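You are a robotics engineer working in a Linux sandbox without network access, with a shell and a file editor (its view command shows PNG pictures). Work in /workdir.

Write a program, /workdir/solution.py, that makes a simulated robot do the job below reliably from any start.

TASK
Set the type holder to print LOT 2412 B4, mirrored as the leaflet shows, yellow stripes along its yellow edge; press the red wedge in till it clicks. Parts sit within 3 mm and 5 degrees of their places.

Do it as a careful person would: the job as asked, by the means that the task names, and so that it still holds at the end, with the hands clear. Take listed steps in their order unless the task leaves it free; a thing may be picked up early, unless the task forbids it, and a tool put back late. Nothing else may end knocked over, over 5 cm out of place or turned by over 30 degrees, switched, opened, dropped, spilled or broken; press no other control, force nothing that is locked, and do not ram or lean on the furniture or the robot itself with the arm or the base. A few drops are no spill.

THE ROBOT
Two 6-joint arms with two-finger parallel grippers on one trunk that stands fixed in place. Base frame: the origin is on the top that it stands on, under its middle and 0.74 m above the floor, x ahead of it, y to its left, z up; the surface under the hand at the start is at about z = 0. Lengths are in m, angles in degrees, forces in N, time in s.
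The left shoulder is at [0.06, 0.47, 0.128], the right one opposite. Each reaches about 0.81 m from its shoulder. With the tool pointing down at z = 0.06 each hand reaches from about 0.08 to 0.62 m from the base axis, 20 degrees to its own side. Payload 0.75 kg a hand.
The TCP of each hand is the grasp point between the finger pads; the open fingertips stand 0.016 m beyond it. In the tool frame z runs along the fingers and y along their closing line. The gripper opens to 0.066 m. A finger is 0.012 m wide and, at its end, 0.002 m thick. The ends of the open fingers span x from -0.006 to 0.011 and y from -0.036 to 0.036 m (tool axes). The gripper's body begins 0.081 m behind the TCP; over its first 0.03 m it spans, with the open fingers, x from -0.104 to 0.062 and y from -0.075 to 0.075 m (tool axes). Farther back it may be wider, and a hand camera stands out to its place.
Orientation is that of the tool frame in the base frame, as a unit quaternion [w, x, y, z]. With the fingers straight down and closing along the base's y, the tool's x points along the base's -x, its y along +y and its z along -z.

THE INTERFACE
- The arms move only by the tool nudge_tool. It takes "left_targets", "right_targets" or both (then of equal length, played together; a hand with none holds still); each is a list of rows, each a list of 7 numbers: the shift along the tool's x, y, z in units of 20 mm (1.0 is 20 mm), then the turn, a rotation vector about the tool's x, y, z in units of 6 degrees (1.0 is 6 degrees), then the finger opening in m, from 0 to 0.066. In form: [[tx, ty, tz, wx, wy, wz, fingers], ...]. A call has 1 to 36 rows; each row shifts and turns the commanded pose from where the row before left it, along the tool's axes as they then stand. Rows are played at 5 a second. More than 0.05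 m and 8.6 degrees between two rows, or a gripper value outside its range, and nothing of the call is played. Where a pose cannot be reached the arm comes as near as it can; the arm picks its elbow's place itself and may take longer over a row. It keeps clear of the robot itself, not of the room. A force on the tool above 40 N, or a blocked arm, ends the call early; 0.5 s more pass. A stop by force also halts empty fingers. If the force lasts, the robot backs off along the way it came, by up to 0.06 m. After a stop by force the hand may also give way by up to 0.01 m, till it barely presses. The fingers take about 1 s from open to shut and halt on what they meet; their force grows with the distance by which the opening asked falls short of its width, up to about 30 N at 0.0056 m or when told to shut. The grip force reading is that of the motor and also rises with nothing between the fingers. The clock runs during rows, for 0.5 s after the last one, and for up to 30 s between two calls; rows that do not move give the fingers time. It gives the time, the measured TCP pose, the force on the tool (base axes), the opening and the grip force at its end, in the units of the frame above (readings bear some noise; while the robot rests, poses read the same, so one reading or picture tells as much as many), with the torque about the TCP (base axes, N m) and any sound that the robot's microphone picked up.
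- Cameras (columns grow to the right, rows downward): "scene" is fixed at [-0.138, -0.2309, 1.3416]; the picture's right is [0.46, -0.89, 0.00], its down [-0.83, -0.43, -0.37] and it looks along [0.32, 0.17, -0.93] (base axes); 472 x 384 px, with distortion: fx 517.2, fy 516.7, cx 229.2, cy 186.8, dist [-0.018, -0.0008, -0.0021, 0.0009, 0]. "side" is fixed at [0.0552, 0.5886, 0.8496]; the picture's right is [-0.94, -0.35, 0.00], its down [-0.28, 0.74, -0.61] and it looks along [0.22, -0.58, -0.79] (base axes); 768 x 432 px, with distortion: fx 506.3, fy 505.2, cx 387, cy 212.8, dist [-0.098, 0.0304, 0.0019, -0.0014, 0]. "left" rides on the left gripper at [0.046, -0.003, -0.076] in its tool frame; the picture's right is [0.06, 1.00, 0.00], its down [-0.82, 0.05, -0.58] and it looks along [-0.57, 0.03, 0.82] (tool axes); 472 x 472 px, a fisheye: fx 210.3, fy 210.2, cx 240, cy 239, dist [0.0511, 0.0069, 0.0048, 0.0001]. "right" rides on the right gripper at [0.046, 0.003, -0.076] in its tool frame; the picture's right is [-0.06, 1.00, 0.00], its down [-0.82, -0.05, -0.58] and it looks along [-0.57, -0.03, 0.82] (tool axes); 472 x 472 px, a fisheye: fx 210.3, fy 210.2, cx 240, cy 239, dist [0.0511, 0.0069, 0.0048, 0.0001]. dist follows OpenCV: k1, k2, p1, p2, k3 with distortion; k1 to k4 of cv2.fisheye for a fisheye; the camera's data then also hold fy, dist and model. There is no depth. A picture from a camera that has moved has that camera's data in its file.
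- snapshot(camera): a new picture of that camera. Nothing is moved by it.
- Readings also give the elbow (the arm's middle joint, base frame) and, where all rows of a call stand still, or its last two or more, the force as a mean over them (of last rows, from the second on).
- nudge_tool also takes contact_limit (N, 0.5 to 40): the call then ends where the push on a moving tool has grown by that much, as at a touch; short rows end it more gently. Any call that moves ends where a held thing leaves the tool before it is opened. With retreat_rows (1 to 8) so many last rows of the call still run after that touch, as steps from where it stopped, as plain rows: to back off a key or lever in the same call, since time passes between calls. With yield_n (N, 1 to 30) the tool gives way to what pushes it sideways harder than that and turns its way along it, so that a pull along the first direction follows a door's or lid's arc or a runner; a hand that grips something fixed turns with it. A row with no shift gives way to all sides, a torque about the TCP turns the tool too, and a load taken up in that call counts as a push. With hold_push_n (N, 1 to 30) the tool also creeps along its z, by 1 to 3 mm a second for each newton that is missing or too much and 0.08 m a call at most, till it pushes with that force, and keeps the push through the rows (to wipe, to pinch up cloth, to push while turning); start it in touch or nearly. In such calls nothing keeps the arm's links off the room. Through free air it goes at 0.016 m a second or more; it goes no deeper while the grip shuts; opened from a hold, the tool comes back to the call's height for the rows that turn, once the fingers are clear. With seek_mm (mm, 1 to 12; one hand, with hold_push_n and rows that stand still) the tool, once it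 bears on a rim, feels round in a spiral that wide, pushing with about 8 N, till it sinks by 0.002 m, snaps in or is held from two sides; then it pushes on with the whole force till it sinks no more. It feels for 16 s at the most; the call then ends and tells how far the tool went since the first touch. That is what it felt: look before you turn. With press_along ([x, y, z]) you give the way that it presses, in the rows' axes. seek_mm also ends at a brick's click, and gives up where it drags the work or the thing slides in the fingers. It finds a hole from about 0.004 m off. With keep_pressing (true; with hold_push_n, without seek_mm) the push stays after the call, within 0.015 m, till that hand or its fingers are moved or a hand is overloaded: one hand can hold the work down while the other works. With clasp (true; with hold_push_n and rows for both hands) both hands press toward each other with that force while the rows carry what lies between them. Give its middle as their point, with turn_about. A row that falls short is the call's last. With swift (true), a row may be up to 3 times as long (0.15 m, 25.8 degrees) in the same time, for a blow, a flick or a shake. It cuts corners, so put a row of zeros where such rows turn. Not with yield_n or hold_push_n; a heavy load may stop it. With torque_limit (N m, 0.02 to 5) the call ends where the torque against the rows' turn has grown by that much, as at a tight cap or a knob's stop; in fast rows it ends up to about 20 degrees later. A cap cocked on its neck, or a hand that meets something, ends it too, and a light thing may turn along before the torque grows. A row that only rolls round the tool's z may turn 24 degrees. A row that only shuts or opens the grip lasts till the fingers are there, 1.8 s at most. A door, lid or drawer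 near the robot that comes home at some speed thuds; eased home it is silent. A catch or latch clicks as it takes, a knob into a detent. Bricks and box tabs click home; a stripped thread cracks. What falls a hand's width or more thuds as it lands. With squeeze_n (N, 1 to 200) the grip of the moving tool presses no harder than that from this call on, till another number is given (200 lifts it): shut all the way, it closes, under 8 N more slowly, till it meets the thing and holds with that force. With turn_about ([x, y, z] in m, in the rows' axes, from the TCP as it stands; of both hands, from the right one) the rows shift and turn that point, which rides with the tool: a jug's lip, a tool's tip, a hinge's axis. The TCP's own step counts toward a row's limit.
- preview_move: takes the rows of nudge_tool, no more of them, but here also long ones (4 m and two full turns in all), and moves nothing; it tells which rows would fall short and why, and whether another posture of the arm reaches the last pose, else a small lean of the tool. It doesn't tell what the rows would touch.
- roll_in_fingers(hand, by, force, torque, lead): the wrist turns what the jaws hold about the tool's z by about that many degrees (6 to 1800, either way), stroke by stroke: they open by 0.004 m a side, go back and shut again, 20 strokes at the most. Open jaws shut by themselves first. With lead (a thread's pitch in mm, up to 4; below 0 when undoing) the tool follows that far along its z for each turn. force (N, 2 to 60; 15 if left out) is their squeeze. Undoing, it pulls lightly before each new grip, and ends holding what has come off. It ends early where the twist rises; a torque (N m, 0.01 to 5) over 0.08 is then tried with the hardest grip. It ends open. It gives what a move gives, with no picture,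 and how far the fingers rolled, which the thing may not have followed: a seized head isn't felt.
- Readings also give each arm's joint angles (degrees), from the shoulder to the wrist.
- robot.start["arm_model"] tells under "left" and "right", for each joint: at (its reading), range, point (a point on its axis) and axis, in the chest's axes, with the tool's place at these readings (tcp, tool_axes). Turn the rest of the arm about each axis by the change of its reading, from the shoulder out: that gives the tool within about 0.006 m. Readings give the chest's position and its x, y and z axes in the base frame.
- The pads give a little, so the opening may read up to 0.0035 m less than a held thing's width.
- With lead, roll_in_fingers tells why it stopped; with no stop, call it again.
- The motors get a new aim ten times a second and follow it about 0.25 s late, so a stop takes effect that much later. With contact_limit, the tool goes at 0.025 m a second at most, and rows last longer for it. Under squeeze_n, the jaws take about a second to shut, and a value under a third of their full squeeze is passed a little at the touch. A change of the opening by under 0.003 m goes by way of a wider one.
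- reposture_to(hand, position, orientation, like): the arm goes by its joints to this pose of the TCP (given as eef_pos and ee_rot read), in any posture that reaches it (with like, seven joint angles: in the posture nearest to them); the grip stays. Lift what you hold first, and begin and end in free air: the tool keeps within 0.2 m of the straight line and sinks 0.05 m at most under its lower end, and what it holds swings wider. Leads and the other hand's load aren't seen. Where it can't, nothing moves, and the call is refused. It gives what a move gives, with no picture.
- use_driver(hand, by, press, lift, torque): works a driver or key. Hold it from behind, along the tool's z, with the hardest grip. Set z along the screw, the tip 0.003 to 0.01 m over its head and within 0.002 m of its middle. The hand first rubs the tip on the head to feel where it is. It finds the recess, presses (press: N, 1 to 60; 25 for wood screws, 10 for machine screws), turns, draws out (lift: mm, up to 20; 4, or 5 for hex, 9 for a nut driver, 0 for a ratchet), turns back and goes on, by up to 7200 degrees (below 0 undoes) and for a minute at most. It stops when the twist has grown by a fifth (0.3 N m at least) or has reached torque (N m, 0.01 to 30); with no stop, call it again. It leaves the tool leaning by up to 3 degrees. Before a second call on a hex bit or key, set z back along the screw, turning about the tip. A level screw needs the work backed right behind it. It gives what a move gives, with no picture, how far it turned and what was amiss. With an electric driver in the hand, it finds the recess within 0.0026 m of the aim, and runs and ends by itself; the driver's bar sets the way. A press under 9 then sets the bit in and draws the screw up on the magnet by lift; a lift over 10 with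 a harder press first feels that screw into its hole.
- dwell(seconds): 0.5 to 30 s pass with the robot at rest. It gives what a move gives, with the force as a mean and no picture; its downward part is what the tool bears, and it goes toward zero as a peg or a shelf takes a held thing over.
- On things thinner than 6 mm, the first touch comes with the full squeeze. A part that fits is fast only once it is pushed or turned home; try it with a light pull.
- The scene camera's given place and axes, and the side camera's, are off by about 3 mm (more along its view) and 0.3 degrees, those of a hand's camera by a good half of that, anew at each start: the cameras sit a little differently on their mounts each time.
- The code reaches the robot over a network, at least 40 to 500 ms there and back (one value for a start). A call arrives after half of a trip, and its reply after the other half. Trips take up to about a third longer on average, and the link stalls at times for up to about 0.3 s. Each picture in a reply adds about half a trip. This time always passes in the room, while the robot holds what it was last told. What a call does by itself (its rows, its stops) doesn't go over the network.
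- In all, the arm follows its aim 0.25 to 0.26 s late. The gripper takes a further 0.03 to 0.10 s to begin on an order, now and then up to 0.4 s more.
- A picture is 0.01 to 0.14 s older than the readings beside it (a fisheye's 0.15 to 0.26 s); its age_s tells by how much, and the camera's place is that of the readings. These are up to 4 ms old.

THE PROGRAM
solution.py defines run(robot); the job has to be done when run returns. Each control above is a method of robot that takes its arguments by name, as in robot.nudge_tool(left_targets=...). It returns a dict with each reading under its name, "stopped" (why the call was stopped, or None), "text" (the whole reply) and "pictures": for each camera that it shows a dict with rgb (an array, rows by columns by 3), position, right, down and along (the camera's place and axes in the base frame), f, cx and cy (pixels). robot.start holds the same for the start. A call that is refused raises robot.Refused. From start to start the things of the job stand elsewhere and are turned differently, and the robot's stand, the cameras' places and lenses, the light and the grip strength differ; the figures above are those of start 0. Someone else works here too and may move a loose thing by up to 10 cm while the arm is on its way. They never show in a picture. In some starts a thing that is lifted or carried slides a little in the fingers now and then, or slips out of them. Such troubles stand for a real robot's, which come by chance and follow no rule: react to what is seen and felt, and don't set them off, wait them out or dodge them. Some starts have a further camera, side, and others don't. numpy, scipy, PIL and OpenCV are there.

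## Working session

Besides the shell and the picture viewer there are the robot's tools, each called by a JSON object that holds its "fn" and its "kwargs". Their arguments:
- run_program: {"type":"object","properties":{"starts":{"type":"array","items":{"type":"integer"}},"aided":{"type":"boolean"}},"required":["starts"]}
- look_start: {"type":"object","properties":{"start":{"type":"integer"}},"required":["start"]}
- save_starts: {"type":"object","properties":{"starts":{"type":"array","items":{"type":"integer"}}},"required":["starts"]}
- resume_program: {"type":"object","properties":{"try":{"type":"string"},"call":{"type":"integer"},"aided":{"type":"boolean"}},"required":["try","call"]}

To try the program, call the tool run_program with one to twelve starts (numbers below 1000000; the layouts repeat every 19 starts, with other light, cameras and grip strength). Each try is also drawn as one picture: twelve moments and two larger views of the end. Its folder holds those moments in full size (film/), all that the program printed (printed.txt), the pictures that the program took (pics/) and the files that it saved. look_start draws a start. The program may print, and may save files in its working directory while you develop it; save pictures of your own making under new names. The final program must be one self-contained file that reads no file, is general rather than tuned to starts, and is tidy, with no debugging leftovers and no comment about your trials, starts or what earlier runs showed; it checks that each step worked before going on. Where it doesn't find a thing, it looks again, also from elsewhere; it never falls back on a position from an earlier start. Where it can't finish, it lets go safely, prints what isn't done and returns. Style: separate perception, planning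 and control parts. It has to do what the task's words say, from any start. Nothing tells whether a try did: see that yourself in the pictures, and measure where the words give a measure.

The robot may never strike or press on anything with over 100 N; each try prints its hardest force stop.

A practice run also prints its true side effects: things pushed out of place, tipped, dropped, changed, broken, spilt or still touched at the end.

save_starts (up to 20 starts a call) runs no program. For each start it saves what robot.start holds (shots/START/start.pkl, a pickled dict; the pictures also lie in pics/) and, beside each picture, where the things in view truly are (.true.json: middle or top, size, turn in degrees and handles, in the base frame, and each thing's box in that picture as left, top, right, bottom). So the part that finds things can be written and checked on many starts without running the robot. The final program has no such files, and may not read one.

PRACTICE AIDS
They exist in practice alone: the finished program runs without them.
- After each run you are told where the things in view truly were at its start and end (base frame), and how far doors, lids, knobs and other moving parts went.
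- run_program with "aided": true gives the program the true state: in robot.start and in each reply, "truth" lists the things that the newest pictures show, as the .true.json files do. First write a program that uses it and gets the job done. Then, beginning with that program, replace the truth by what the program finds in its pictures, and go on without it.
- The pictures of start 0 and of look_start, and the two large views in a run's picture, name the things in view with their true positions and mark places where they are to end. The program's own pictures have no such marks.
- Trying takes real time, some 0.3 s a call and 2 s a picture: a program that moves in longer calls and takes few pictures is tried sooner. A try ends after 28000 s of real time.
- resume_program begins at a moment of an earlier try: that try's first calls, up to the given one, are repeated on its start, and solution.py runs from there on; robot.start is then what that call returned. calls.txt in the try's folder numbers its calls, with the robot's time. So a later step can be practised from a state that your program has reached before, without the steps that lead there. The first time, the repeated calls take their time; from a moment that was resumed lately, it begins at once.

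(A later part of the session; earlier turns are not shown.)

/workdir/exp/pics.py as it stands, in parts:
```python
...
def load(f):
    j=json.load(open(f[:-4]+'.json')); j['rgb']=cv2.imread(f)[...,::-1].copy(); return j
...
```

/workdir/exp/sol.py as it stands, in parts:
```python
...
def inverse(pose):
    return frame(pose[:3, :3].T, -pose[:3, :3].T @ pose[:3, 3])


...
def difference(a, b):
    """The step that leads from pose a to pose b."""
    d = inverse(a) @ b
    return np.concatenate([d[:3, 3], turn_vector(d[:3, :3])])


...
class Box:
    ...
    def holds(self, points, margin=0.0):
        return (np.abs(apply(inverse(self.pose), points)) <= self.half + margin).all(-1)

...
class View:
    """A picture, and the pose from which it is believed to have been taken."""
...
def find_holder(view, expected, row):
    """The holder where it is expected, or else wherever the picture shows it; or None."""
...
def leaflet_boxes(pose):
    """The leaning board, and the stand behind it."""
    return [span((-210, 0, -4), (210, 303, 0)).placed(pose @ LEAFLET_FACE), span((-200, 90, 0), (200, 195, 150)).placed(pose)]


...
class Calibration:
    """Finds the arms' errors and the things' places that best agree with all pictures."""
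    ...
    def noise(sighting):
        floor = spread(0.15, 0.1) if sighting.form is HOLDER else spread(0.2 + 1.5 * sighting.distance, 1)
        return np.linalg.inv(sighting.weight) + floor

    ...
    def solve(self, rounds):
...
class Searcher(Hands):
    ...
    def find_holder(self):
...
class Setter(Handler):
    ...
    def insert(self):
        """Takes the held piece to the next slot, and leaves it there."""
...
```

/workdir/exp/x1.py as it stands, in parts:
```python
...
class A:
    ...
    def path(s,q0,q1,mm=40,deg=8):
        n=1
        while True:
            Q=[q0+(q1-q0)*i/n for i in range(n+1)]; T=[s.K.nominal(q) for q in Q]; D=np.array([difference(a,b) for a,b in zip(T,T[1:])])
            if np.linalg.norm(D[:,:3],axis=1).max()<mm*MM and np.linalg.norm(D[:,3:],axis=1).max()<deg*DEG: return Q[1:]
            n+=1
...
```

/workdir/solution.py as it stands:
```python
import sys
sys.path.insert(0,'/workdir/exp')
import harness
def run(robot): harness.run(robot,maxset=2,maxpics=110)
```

```bash
cd /workdir && cat > exp/t45.py <<'EOF'
# first find of the holder from an uncalibrated arm
import sys,pickle,time; sys.path.insert(0,'/workdir/exp')
import numpy as np,cv2, sol as S
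from multiprocessing import Pool
cv2.setNumThreads(1)
D=pickle.load(open('/workdir/exp/first.pkl','rb')); u=np.repeat([1e-3,S.DEG],3)
def mk(o):
    v=S.View(o['pic'],o['pose'],o['doubt']); v.fingers=o['fingers']
    v.screens=[b for b in S.leaflet_boxes(o['leaflet'])+S.POLE+S.ARM_FEET+[S.WALL] if b.holds(v.eye,0.4)]
    return v
def err(o,v,s):
    d=S.difference(o['seen'],S.inverse(v.pose)@s.pose)/u
    return np.linalg.norm(d[:3]),np.linalg.norm(d[3:]),float(S.difference(s.seen,o['seen'])@np.linalg.solve(S.Calibration.noise(s),S.difference(s.seen,o['seen'])))
def one(i):
    o=D[i]; v=mk(o); t=time.process_time()
    s=S.find_holder(v,None,[])
    return (i,time.process_time()-t)+((s.support,s.weakest,s.distance)+err(o,v,s) if s else ())
if __name__=='__main__':
    idx=[i for i,o in enumerate(D) if o['shown']>0.5][::int(sys.argv[1])]
    with Pool(2) as p: R=p.map(one,idx,8)
    got=[r for r in R if len(r)>2]; bad=[r for r in got if r[5]>12 or r[6]>3.5]
    print('looks',len(R),'found',len(got),'bad',len(bad),'cpu',np.mean([r[1] for r in R]).round(2))
    for r in bad: print(' ',D[r[0]]['name'],'true sup %.2f'%D[r[0]]['support'],'sup %.2f weak %.2f dist %.2f err %.0f mm %.1f deg chi %.0f'%r[2:])
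    good=np.array([r[2:] for r in got if r not in bad]); print(np.percentile(good,[1,5,25,50,95],axis=0).round(2))
EOF
export OMP_NUM_THREADS=1 OPENBLAS_NUM_THREADS=1; time python3 exp/t45.py 1
```

```text
looks 515 found 324 bad 209 cpu 0.57
  021_start77:0r true sup 0.70 sup 0.68 weak 0.28 dist 0.36 err 7 mm 3.7 deg chi 202
  021_start77:28r true sup 0.57 sup 0.55 weak 0.31 dist 0.17 err 12 mm 7.6 deg chi 1020
  021_start78:5l true sup 0.68 sup 0.49 weak 0.24 dist 0.19 err 10 mm 8.0 deg chi 367
  021_start78:7l true sup 0.53 sup 0.53 weak 0.31 dist 0.18 err 4 mm 3.6 deg chi 34
  021_start78:17l true sup 0.65 sup 0.61 weak 0.42 dist 0.35 err 7 mm 3.9 deg chi 697
  021_start78:30r true sup 0.63 sup 0.64 weak 0.29 dist 0.21 err 12 mm 9.7 deg chi 1446
  021_start78:32r true sup 0.54 sup 0.69 weak 0.33 dist 0.21 err 28 mm 19.8 deg chi 2013
  021_start78:38r true sup 0.64 sup 0.65 weak 0.55 dist 0.38 err 23 mm 5.7 deg chi 195
  021_start80:0l true sup 0.70 sup 0.60 weak 0.21 dist 0.29 err 32 mm 20.7 deg chi 2368
  021_start80:3l true sup 0.71 sup 0.70 weak 0.54 dist 0.22 err 2 mm 5.1 deg chi 9
  021_start80:5l true sup 0.60 sup 0.64 weak 0.23 dist 0.20 err 7 mm 19.2 deg chi 472
  021_start80:15l true sup 0.60 sup 0.59 weak 0.32 dist 0.30 err 5 mm 3.7 deg chi 721
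  021_start80:28r true sup 0.66 sup 0.59 weak 0.41 dist 0.20 err 6 mm 12.4 deg chi 510
  021_start80:30r true sup 0.51 sup 0.60 weak 0.41 dist 0.20 err 12 mm 11.4 deg chi 369
  021_start81:0r true sup 0.63 sup 0.61 weak 0.30 dist 0.36 err 37 mm 4.2 deg chi 357
  021_start81:5l true sup 0.73 sup 0.59 weak 0.32 dist 0.19 err 10 mm 9.3 deg chi 722
  021_start81:7l true sup 0.56 sup 0.65 weak 0.19 dist 0.21 err 30 mm 22.7 deg chi 2789
  021_start81:15l true sup 0.63 sup 0.57 weak 0.37 dist 0.34 err 8 mm 7.4 deg chi 235
  021_start81:21l true sup 0.59 sup 0.58 weak 0.46 dist 0.33 err 19 mm 2.7 deg chi 295
  021_start81:28r true sup 0.63 sup 0.61 weak 0.28 dist 0.20 err 12 mm 6.8 deg chi 323
  021_start81:30r true sup 0.55 sup 0.60 weak 0.26 dist 0.18 err 18 mm 8.1 deg chi 1178
  021_start81:32r true sup 0.56 sup 0.54 weak 0.46 dist 0.18 err 9 mm 6.8 deg chi 1038
  021_start81:34r true sup 0.63 sup 0.62 weak 0.57 dist 0.43 err 7 mm 4.0 deg chi 523
  021_start82:0l true sup 0.55 sup 0.58 weak 0.44 dist 0.37 err 2 mm 3.6 deg chi 15
  021_start82:3l true sup 0.52 sup 0.57 weak 0.45 dist 0.24 err 12 mm 19.2 deg chi 879
  021_start82:5l true sup 0.53 sup 0.61 weak 0.46 dist 0.20 err 10 mm 26.6 deg chi 3546
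  021_start82:7l true sup 0.53 sup 0.61 weak 0.54 dist 0.18 err 10 mm 28.6 deg chi 2500
  021_start82:17l true sup 0.60 sup 0.61 weak 0.53 dist 0.40 err 55 mm 6.6 deg chi 702
  021_start82:27l true sup 0.55 sup 0.57 weak 0.41 dist 0.33 err 31 mm 3.7 deg chi 474
  021_start82:36r true sup 0.57 sup 0.64 weak 0.16 dist 0.18 err 23 mm 31.2 deg chi 4478
  021_start83:3l true sup 0.66 sup 0.61 weak 0.42 dist 0.24 err 4 mm 11.4 deg chi 51
  021_start83:5l true sup 0.54 sup 0.60 weak 0.41 dist 0.20 err 9 mm 25.8 deg chi 1396
  021_start83:13l true sup 0.53 sup 0.50 weak 0.46 dist 0.31 err 51 mm 14.0 deg chi 1508
  021_start83:15l true sup 0.56 sup 0.56 weak 0.38 dist 0.37 err 24 mm 3.2 deg chi 777
  021_start83:30r true sup 0.66 sup 0.55 weak 0.45 dist 0.20 err 7 mm 13.8 deg chi 821
  021_start83:32r true sup 0.55 sup 0.62 weak 0.28 dist 0.19 err 12 mm 25.3 deg chi 5969
  021_start83:36r true sup 0.65 sup 0.54 weak 0.45 dist 0.41 err 25 mm 7.8 deg chi 445
  021_start83:44r true sup 0.58 sup 0.61 weak 0.58 dist 0.37 err 17 mm 2.1 deg chi 465
  021_start83:46r true sup 0.66 sup 0.50 weak 0.22 dist 0.31 err 31 mm 18.3 deg chi 2918
  021_start84:3l true sup 0.69 sup 0.61 weak 0.29 dist 0.21 err 17 mm 23.3 deg chi 4560
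  021_start84:5l true sup 0.60 sup 0.59 weak 0.30 dist 0.20 err 9 mm 24.9 deg chi 3017
  021_start84:15l true sup 0.63 sup 0.62 weak 0.60 dist 0.38 err 20 mm 3.9 deg chi 582
  021_start84:28r true sup 0.73 sup 0.55 weak 0.16 dist 0.20 err 16 mm 18.1 deg chi 2235
  021_start89:0l true sup 0.67 sup 0.71 weak 0.62 dist 0.36 err 30 mm 11.1 deg chi 699
  021_start89:0r true sup 0.65 sup 0.46 weak 0.37 dist 0.38 err 54 mm 3.4 deg chi 1887
  021_start89:3l true sup 0.68 sup 0.65 weak 0.53 dist 0.21 err 1 mm 3.6 deg chi 7
  021_start89:7l true sup 0.54 sup 0.53 weak 0.24 dist 0.20 err 18 mm 9.6 deg chi 868
  021_start89:17l true sup 0.62 sup 0.59 weak 0.53 dist 0.34 err 23 mm 5.7 deg chi 358
  021_start89:30r true sup 0.62 sup 0.51 weak 0.22 dist 0.21 err 14 mm 12.9 deg chi 749
  021_start89:46r true sup 0.63 sup 0.60 weak 0.57 dist 0.41 err 14 mm 3.3 deg chi 10
  021_start90:3l true sup 0.72 sup 0.54 weak 0.18 dist 0.22 err 11 mm 22.7 deg chi 2351
  021_start90:7l true sup 0.58 sup 0.52 weak 0.18 dist 0.17 err 12 mm 7.5 deg chi 836
  021_start90:15l true sup 0.62 sup 0.62 weak 0.60 dist 0.36 err 13 mm 4.4 deg chi 36
  021_start90:21l true sup 0.58 sup 0.56 weak 0.47 dist 0.40 err 8 mm 4.3 deg chi 22
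  021_start90:30r true sup 0.62 sup 0.62 weak 0.42 dist 0.24 err 12 mm 10.0 deg chi 330
  021_start90:34r true sup 0.72 sup 0.66 weak 0.26 dist 0.18 err 8 mm 16.7 deg chi 405
  021_start91:3l true sup 0.62 sup 0.59 weak 0.34 dist 0.23 err 8 mm 23.7 deg chi 2399
  021_start91:5l true sup 0.60 sup 0.62 weak 0.47 dist 0.20 err 9 mm 24.6 deg chi 2673
  021_start91:15l true sup 0.63 sup 0.59 weak 0.57 dist 0.38 err 12 mm 5.1 deg chi 298
  021_start91:30r true sup 0.75 sup 0.61 weak 0.16 dist 0.21 err 19 mm 22.1 deg chi 3178
  021_start93:5l true sup 0.55 sup 0.50 weak 0.30 dist 0.39 err 10 mm 7.3 deg chi 152
  021_start93:7l true sup 0.67 sup 0.61 weak 0.16 dist 0.20 err 17 mm 25.7 deg chi 5394
  021_start93:17l true sup 0.55 sup 0.46 weak 0.33 dist 0.33 err 26 mm 4.8 deg chi 453
  021_start93:19l true sup 0.57 sup 0.55 weak 0.40 dist 0.40 err 10 mm 6.3 deg chi 273
  021_start93:28r true sup 0.65 sup 0.64 weak 0.66 dist 0.19 err 13 mm 14.0 deg chi 1531
  021_start93:34r true sup 0.55 sup 0.49 weak 0.28 dist 0.38 err 4 mm 3.5 deg chi 97
  021_start94:0r true sup 0.62 sup 0.55 weak 0.29 dist 0.36 err 11 mm 5.3 deg chi 545
  021_start94:3l true sup 0.73 sup 0.61 weak 0.29 dist 0.21 err 20 mm 24.0 deg chi 5099
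  021_start94:5l true sup 0.67 sup 0.49 weak 0.34 dist 0.18 err 21 mm 13.4 deg chi 2024
  021_start94:7l true sup 0.66 sup 0.61 weak 0.28 dist 0.16 err 16 mm 10.4 deg chi 1825
  021_start94:15l true sup 0.60 sup 0.54 weak 0.54 dist 0.32 err 19 mm 4.8 deg chi 968
  021_start94:29r true sup 0.67 sup 0.59 weak 0.22 dist 0.22 err 19 mm 15.4 deg chi 2714
  021_start94:31r true sup 0.65 sup 0.58 weak 0.17 dist 0.21 err 8 mm 14.4 deg chi 266
  022_start100:0r true sup 0.68 sup 0.66 weak 0.32 dist 0.40 err 16 mm 4.4 deg chi 640
  022_start100:3l true sup 0.71 sup 0.60 weak 0.45 dist 0.20 err 17 mm 18.6 deg chi 2322
  022_start100:11l true sup 0.68 sup 0.58 weak 0.17 dist 0.43 err 26 mm 7.6 deg chi 1101
  022_start100:13l true sup 0.60 sup 0.56 weak 0.50 dist 0.36 err 26 mm 2.7 deg chi 364
  022_start100:15l true sup 0.61 sup 0.55 weak 0.16 dist 0.39 err 40 mm 11.2 deg chi 1250
  022_start100:21l true sup 0.63 sup 0.59 weak 0.49 dist 0.35 err 21 mm 3.8 deg chi 818
  022_start100:30r true sup 0.52 sup 0.57 weak 0.34 dist 0.19 err 15 mm 4.5 deg chi 604
  022_start101:3l true sup 0.57 sup 0.60 weak 0.26 dist 0.23 err 12 mm 26.2 deg chi 3623
  022_start101:5l true sup 0.59 sup 0.64 weak 0.16 dist 0.20 err 11 mm 30.0 deg chi 2048
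  022_start101:7l true sup 0.56 sup 0.56 weak 0.46 dist 0.18 err 10 mm 28.2 deg chi 4598
  022_start101:23l true sup 0.52 sup 0.53 weak 0.52 dist 0.36 err 6 mm 5.4 deg chi 91
  022_start101:34r true sup 0.71 sup 0.59 weak 0.50 dist 0.21 err 19 mm 21.9 deg chi 3441
  022_start101:36r true sup 0.64 sup 0.56 weak 0.43 dist 0.18 err 18 mm 12.9 deg chi 720
  022_start102:3l true sup 0.71 sup 0.63 weak 0.22 dist 0.22 err 8 mm 21.2 deg chi 558
  022_start102:5l true sup 0.60 sup 0.63 weak 0.61 dist 0.20 err 9 mm 25.1 deg chi 1126
  022_start102:11l true sup 0.65 sup 0.63 weak 0.57 dist 0.45 err 22 mm 6.4 deg chi 195
  022_start102:17l true sup 0.57 sup 0.57 weak 0.39 dist 0.34 err 18 mm 3.0 deg chi 301
  022_start102:30r true sup 0.63 sup 0.57 weak 0.32 dist 0.19 err 16 mm 13.0 deg chi 1581
  022_start102:32r true sup 0.49 sup 0.57 weak 0.24 dist 0.20 err 14 mm 27.9 deg chi 8993
  022_start102:48r true sup 0.53 sup 0.52 weak 0.16 dist 0.23 err 52 mm 11.0 deg chi 2312
  022_start103:3l true sup 0.73 sup 0.60 weak 0.16 dist 0.22 err 14 mm 26.8 deg chi 3939
  022_start103:5l true sup 0.60 sup 0.58 weak 0.31 dist 0.20 err 9 mm 26.9 deg chi 3707
  022_start104:5l true sup 0.63 sup 0.59 weak 0.27 dist 0.19 err 10 mm 9.0 deg chi 437
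  022_start104:7l true sup 0.66 sup 0.60 weak 0.28 dist 0.16 err 18 mm 14.3 deg chi 2269
  022_start104:26r true sup 0.69 sup 0.61 weak 0.26 dist 0.21 err 15 mm 13.1 deg chi 1489
  022_start104:28r true sup 0.61 sup 0.61 weak 0.32 dist 0.18 err 12 mm 5.4 deg chi 672
  022_start104:30r true sup 0.59 sup 0.62 weak 0.19 dist 0.18 err 10 mm 25.4 deg chi 3315
  022_start105:0r true sup 0.65 sup 0.66 weak 0.51 dist 0.30 err 3 mm 3.7 deg chi 12
  022_start105:5l true sup 0.67 sup 0.65 weak 0.58 dist 0.19 err 9 mm 8.5 deg chi 932
  022_start105:7l true sup 0.68 sup 0.56 weak 0.44 dist 0.17 err 9 mm 10.8 deg chi 1116
  022_start105:28r true sup 0.54 sup 0.61 weak 0.31 dist 0.24 err 40 mm 16.2 deg chi 2142
  022_start106:5l true sup 0.55 sup 0.61 weak 0.23 dist 0.21 err 7 mm 19.3 deg chi 639
  022_start106:7l true sup 0.48 sup 0.57 weak 0.56 dist 0.18 err 10 mm 26.6 deg chi 4140
  022_start95:5l true sup 0.59 sup 0.62 weak 0.18 dist 0.20 err 12 mm 32.7 deg chi 6331
  022_start95:21l true sup 0.60 sup 0.53 weak 0.20 dist 0.37 err 25 mm 16.3 deg chi 406
  022_start95:28r true sup 0.73 sup 0.56 weak 0.21 dist 0.20 err 24 mm 21.2 deg chi 3017
  022_start95:30r true sup 0.68 sup 0.75 weak 0.34 dist 0.20 err 1 mm 3.6 deg chi 18
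  022_start95:32r true sup 0.53 sup 0.66 weak 0.19 dist 0.21 err 25 mm 39.4 deg chi 12306
  022_start95:42r true sup 0.61 sup 0.51 weak 0.24 dist 0.37 err 47 mm 9.6 deg chi 2558
  022_start96:0r true sup 0.70 sup 0.57 weak 0.38 dist 0.37 err 16 mm 9.1 deg chi 217
  022_start96:3l true sup 0.73 sup 0.67 weak 0.24 dist 0.22 err 6 mm 7.8 deg chi 30
  022_start96:9l true sup 0.59 sup 0.61 weak 0.49 dist 0.42 err 6 mm 4.9 deg chi 296
  022_start96:24r true sup 0.65 sup 0.68 weak 0.45 dist 0.28 err 12 mm 4.6 deg chi 1268
  022_start96:26r true sup 0.69 sup 0.60 weak 0.20 dist 0.23 err 8 mm 5.5 deg chi 451
  022_start96:28r true sup 0.55 sup 0.57 weak 0.18 dist 0.17 err 14 mm 8.4 deg chi 1227
  022_start97:0r true sup 0.67 sup 0.61 weak 0.39 dist 0.47 err 60 mm 14.2 deg chi 1230
  022_start97:7l true sup 0.63 sup 0.51 weak 0.21 dist 0.18 err 8 mm 7.0 deg chi 186
  022_start97:17l true sup 0.64 sup 0.55 weak 0.50 dist 0.34 err 7 mm 4.9 deg chi 236
  022_start97:32r true sup 0.70 sup 0.60 weak 0.29 dist 0.19 err 6 mm 13.7 deg chi 591
  022_start97:34r true sup 0.55 sup 0.56 weak 0.46 dist 0.19 err 15 mm 4.5 deg chi 643
  022_start97:36r true sup 0.53 sup 0.50 weak 0.20 dist 0.16 err 24 mm 7.3 deg chi 3029
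  022_start98:0r true sup 0.63 sup 0.59 weak 0.30 dist 0.41 err 4 mm 3.6 deg chi 353
  022_start98:5l true sup 0.55 sup 0.52 weak 0.42 dist 0.20 err 6 mm 4.1 deg chi 55
  022_start98:13l true sup 0.57 sup 0.49 weak 0.40 dist 0.41 err 10 mm 8.8 deg chi 963
  022_start98:28r true sup 0.71 sup 0.64 weak 0.30 dist 0.22 err 2 mm 5.9 deg chi 40
  022_start98:32r true sup 0.72 sup 0.53 weak 0.35 dist 0.19 err 8 mm 10.1 deg chi 1085
  022_start99:3l true sup 0.65 sup 0.60 weak 0.23 dist 0.21 err 15 mm 29.2 deg chi 5745
  022_start99:5l true sup 0.72 sup 0.52 weak 0.32 dist 0.18 err 24 mm 15.9 deg chi 3024
  022_start99:17l true sup 0.65 sup 0.59 weak 0.49 dist 0.32 err 10 mm 5.8 deg chi 966
  022_start99:28r true sup 0.55 sup 0.57 weak 0.19 dist 0.19 err 11 mm 29.0 deg chi 5233
  023_start107:0l true sup 0.64 sup 0.63 weak 0.54 dist 0.43 err 10 mm 8.6 deg chi 155
  023_start107:3l true sup 0.67 sup 0.56 weak 0.16 dist 0.20 err 17 mm 11.9 deg chi 1599
  023_start107:30r true sup 0.63 sup 0.68 weak 0.35 dist 0.22 err 16 mm 18.0 deg chi 446
  023_start107:42r true sup 0.63 sup 0.65 weak 0.35 dist 0.38 err 29 mm 3.2 deg chi 353
  023_start108:0l true sup 0.69 sup 0.67 weak 0.60 dist 0.36 err 29 mm 10.7 deg chi 558
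  023_start108:0r true sup 0.73 sup 0.66 weak 0.59 dist 0.43 err 20 mm 7.6 deg chi 262
  023_start108:7l true sup 0.72 sup 0.63 weak 0.17 dist 0.17 err 5 mm 7.5 deg chi 341
  023_start108:15l true sup 0.61 sup 0.54 weak 0.34 dist 0.32 err 21 mm 6.2 deg chi 359
  023_start108:32r true sup 0.71 sup 0.61 weak 0.35 dist 0.22 err 8 mm 9.2 deg chi 589
  023_start108:34r true sup 0.55 sup 0.53 weak 0.30 dist 0.18 err 23 mm 6.3 deg chi 1108
  023_start108:36r true sup 0.69 sup 0.63 weak 0.45 dist 0.17 err 9 mm 10.3 deg chi 1519
  023_start109:0l true sup 0.71 sup 0.68 weak 0.32 dist 0.29 err 5 mm 5.6 deg chi 26
  023_start109:3l true sup 0.71 sup 0.65 weak 0.20 dist 0.23 err 7 mm 13.4 deg chi 129
  023_start109:15l true sup 0.62 sup 0.57 weak 0.17 dist 0.41 err 62 mm 6.6 deg chi 1691
  023_start109:30r true sup 0.69 sup 0.61 weak 0.19 dist 0.20 err 18 mm 20.2 deg chi 3334
  023_start109:34r true sup 0.43 sup 0.49 weak 0.21 dist 0.20 err 17 mm 9.9 deg chi 1102
  023_start110:3l true sup 0.62 sup 0.62 weak 0.30 dist 0.23 err 10 mm 25.9 deg chi 1408
  023_start110:5l true sup 0.68 sup 0.68 weak 0.19 dist 0.19 err 6 mm 11.6 deg chi 279
  023_start110:15l true sup 0.64 sup 0.54 weak 0.20 dist 0.39 err 26 mm 7.8 deg chi 1452
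  023_start110:24l true sup 0.70 sup 0.57 weak 0.25 dist 0.34 err 30 mm 14.6 deg chi 1169
  023_start110:31r true sup 0.69 sup 0.58 weak 0.17 dist 0.20 err 8 mm 16.8 deg chi 518
  023_start110:37r true sup 0.62 sup 0.59 weak 0.49 dist 0.38 err 27 mm 4.9 deg chi 260
  023_start111:0l true sup 0.72 sup 0.70 weak 0.50 dist 0.37 err 6 mm 6.5 deg chi 57
  023_start111:5l true sup 0.64 sup 0.63 weak 0.17 dist 0.18 err 18 mm 13.3 deg chi 804
  023_start111:28r true sup 0.71 sup 0.66 weak 0.36 dist 0.21 err 2 mm 4.3 deg chi 6
  023_start112:9l true sup 0.58 sup 0.62 weak 0.21 dist 0.26 err 18 mm 22.1 deg chi 1436
  023_start112:15l true sup 0.58 sup 0.48 weak 0.24 dist 0.17 err 13 mm 8.7 deg chi 1097
  023_start112:30r true sup 0.58 sup 0.63 weak 0.17 dist 0.20 err 14 mm 31.0 deg chi 4775
  023_start113:0l true sup 0.67 sup 0.53 weak 0.28 dist 0.27 err 42 mm 24.4 deg chi 9473
  023_start113:3l true sup 0.71 sup 0.60 weak 0.17 dist 0.21 err 25 mm 24.0 deg chi 7558
  023_start113:7l true sup 0.67 sup 0.54 weak 0.28 dist 0.17 err 5 mm 3.9 deg chi 170
  023_start113:11l true sup 0.65 sup 0.65 weak 0.63 dist 0.40 err 20 mm 3.9 deg chi 211
  023_start113:21l true sup 0.61 sup 0.47 weak 0.22 dist 0.33 err 34 mm 26.4 deg chi 4916
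  023_start113:28r true sup 0.64 sup 0.66 weak 0.22 dist 0.19 err 9 mm 17.8 deg chi 734
  023_start115:28r true sup 0.60 sup 0.56 weak 0.34 dist 0.17 err 12 mm 7.8 deg chi 1292
  023_start119:0r true sup 0.63 sup 0.59 weak 0.31 dist 0.38 err 37 mm 4.0 deg chi 360
  023_start119:3l true sup 0.65 sup 0.57 weak 0.24 dist 0.20 err 21 mm 15.7 deg chi 3485
  023_start119:7l true sup 0.51 sup 0.58 weak 0.23 dist 0.19 err 8 mm 12.0 deg chi 729
  023_start119:15l true sup 0.56 sup 0.58 weak 0.39 dist 0.34 err 9 mm 7.8 deg chi 97
  023_start119:21l true sup 0.63 sup 0.58 weak 0.27 dist 0.37 err 17 mm 3.4 deg chi 596
  023_start119:28r true sup 0.56 sup 0.55 weak 0.36 dist 0.21 err 10 mm 4.8 deg chi 557
  023_start119:30r true sup 0.66 sup 0.62 weak 0.59 dist 0.19 err 17 mm 21.6 deg chi 1819
  023_start121:0l true sup 0.74 sup 0.60 weak 0.16 dist 0.32 err 32 mm 20.9 deg chi 2780
  023_start121:3l true sup 0.65 sup 0.61 weak 0.34 dist 0.22 err 8 mm 20.9 deg chi 2094
  023_start121:5l true sup 0.62 sup 0.61 weak 0.50 dist 0.20 err 11 mm 30.0 deg chi 6059
  023_start121:11l true sup 0.66 sup 0.63 weak 0.59 dist 0.44 err 15 mm 5.0 deg chi 339
  023_start121:17l true sup 0.58 sup 0.50 weak 0.40 dist 0.34 err 26 mm 6.1 deg chi 717
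  023_start121:24r true sup 0.70 sup 0.51 weak 0.24 dist 0.20 err 17 mm 17.3 deg chi 2890
  023_start121:26r true sup 0.66 sup 0.62 weak 0.43 dist 0.19 err 6 mm 4.8 deg chi 475
  023_start121:28r true sup 0.53 sup 0.62 weak 0.28 dist 0.20 err 13 mm 26.1 deg chi 8650
  023_start121:44r true sup 0.61 sup 0.52 weak 0.32 dist 0.43 err 32 mm 8.0 deg chi 584
  023_start127:5l true sup 0.68 sup 0.61 weak 0.52 dist 0.19 err 9 mm 7.8 deg chi 638
  023_start127:15l true sup 0.63 sup 0.46 weak 0.34 dist 0.32 err 24 mm 16.9 deg chi 979
  023_start127:28r true sup 0.67 sup 0.55 weak 0.21 dist 0.21 err 16 mm 13.1 deg chi 1049
  023_start127:30r true sup 0.55 sup 0.56 weak 0.46 dist 0.19 err 15 mm 4.2 deg chi 1769
  023_start127:32r true sup 0.66 sup 0.58 weak 0.29 dist 0.18 err 6 mm 15.8 deg chi 496
  023_start128:3l true sup 0.71 sup 0.62 weak 0.16 dist 0.21 err 23 mm 24.9 deg chi 5044
  023_start128:5l true sup 0.72 sup 0.51 weak 0.28 dist 0.18 err 25 mm 17.0 deg chi 3070
  023_start128:28r true sup 0.68 sup 0.61 weak 0.15 dist 0.20 err 9 mm 23.4 deg chi 3037
  023_start128:30r true sup 0.55 sup 0.59 weak 0.23 dist 0.19 err 10 mm 28.1 deg chi 5633
  023_start128:40r true sup 0.60 sup 0.57 weak 0.49 dist 0.37 err 12 mm 3.5 deg chi 439
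  026_start1015:23l true sup 0.69 sup 0.59 weak 0.25 dist 0.21 err 23 mm 24.7 deg chi 4591
  026_start1015:25l true sup 0.68 sup 0.66 weak 0.21 dist 0.19 err 8 mm 14.8 deg chi 362
  026_start1015:46r true sup 0.52 sup 0.57 weak 0.24 dist 0.28 err 9 mm 7.5 deg chi 140
  026_start14:0l true sup 0.65 sup 0.51 weak 0.19 dist 0.31 err 32 mm 23.1 deg chi 3103
  026_start14:0r true sup 0.70 sup 0.57 weak 0.27 dist 0.36 err 33 mm 22.0 deg chi 1809
  026_start14:3l true sup 0.62 sup 0.64 weak 0.38 dist 0.24 err 7 mm 17.9 deg chi 448
  026_start14:5l true sup 0.60 sup 0.58 weak 0.29 dist 0.21 err 9 mm 23.9 deg chi 3121
  026_start14:17l true sup 0.63 sup 0.62 weak 0.55 dist 0.36 err 13 mm 2.7 deg chi 23
  026_start14:32r true sup 0.69 sup 0.55 weak 0.29 dist 0.21 err 12 mm 16.9 deg chi 1453
  026_start14:44r true sup 0.62 sup 0.60 weak 0.60 dist 0.40 err 26 mm 4.7 deg chi 207
  030_start1024:7l true sup 0.61 sup 0.47 weak 0.21 dist 0.17 err 15 mm 10.0 deg chi 1305
  030_start1024:17l true sup 0.58 sup 0.52 weak 0.34 dist 0.32 err 14 mm 7.5 deg chi 269
  030_start1024:28r true sup 0.71 sup 0.65 weak 0.24 dist 0.19 err 15 mm 14.6 deg chi 1946
  030_start1024:30r true sup 0.58 sup 0.55 weak 0.38 dist 0.18 err 11 mm 27.9 deg chi 3826
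  030_start1024:40r true sup 0.59 sup 0.53 weak 0.28 dist 0.32 err 4 mm 5.4 deg chi 137
[[5.2000e-01 2.5000e-01 1.7000e-01 6.0000e-02 6.0000e-02 1.2000e-01]
 [5.5000e-01 3.0000e-01 1.8000e-01 1.0000e-01 1.2000e-01 2.0000e-01]
 [6.4000e-01 5.2000e-01 2.0000e-01 3.4000e-01 2.7000e-01 6.0000e-01]
 [6.7000e-01 5.8000e-01 3.1000e-01 7.7000e-01 6.6000e-01 2.0400e+00]
 [7.5000e-01 6.9000e-01 4.3000e-01 6.9700e+00 2.8000e+00 3.0425e+02]]
real	2m29.670s
user	4m51.954s
sys	0m2.522s
```

```bash
cd /workdir; ls; wc -l src/*; diff -r src src_bak7 && echo same; cat build.py | head -80
```

```text
build.py
exp
mont.py
pics
runs
shots
solution.py
src
src_bak1
src_bak2
src_bak3
src_bak4
src_bak5
src_bak6
src_bak7
start0
up.py
v
   158 src/a_geom.py
   105 src/b_arm.py
   188 src/c_looks.py
   260 src/d_sight.py
   356 src/e_find.py
   151 src/f_map.py
   214 src/g_world.py
   307 src/h_plan.py
   105 src/i_arm.py
   554 src/j_job.py
  2398 total
same
"""dev: build.py final | dev [options as python statements]"""
import glob,sys
src=''.join(open(f).read() for f in sorted(glob.glob('/workdir/src/[a-z]_*.py')))
open('/workdir/exp/sol.py','w').write(src)
if sys.argv[1]=='final': open('/workdir/solution.py','w').write(src)
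elif sys.argv[1]=='dev': open('/workdir/solution.py','w').write(f"import sys\nsys.path.insert(0,'/workdir/exp')\nimport harness\ndef run(robot): harness.run(robot,{','.join(sys.argv[2:])})\n")
print(len(src.split('\n')),'lines')
```

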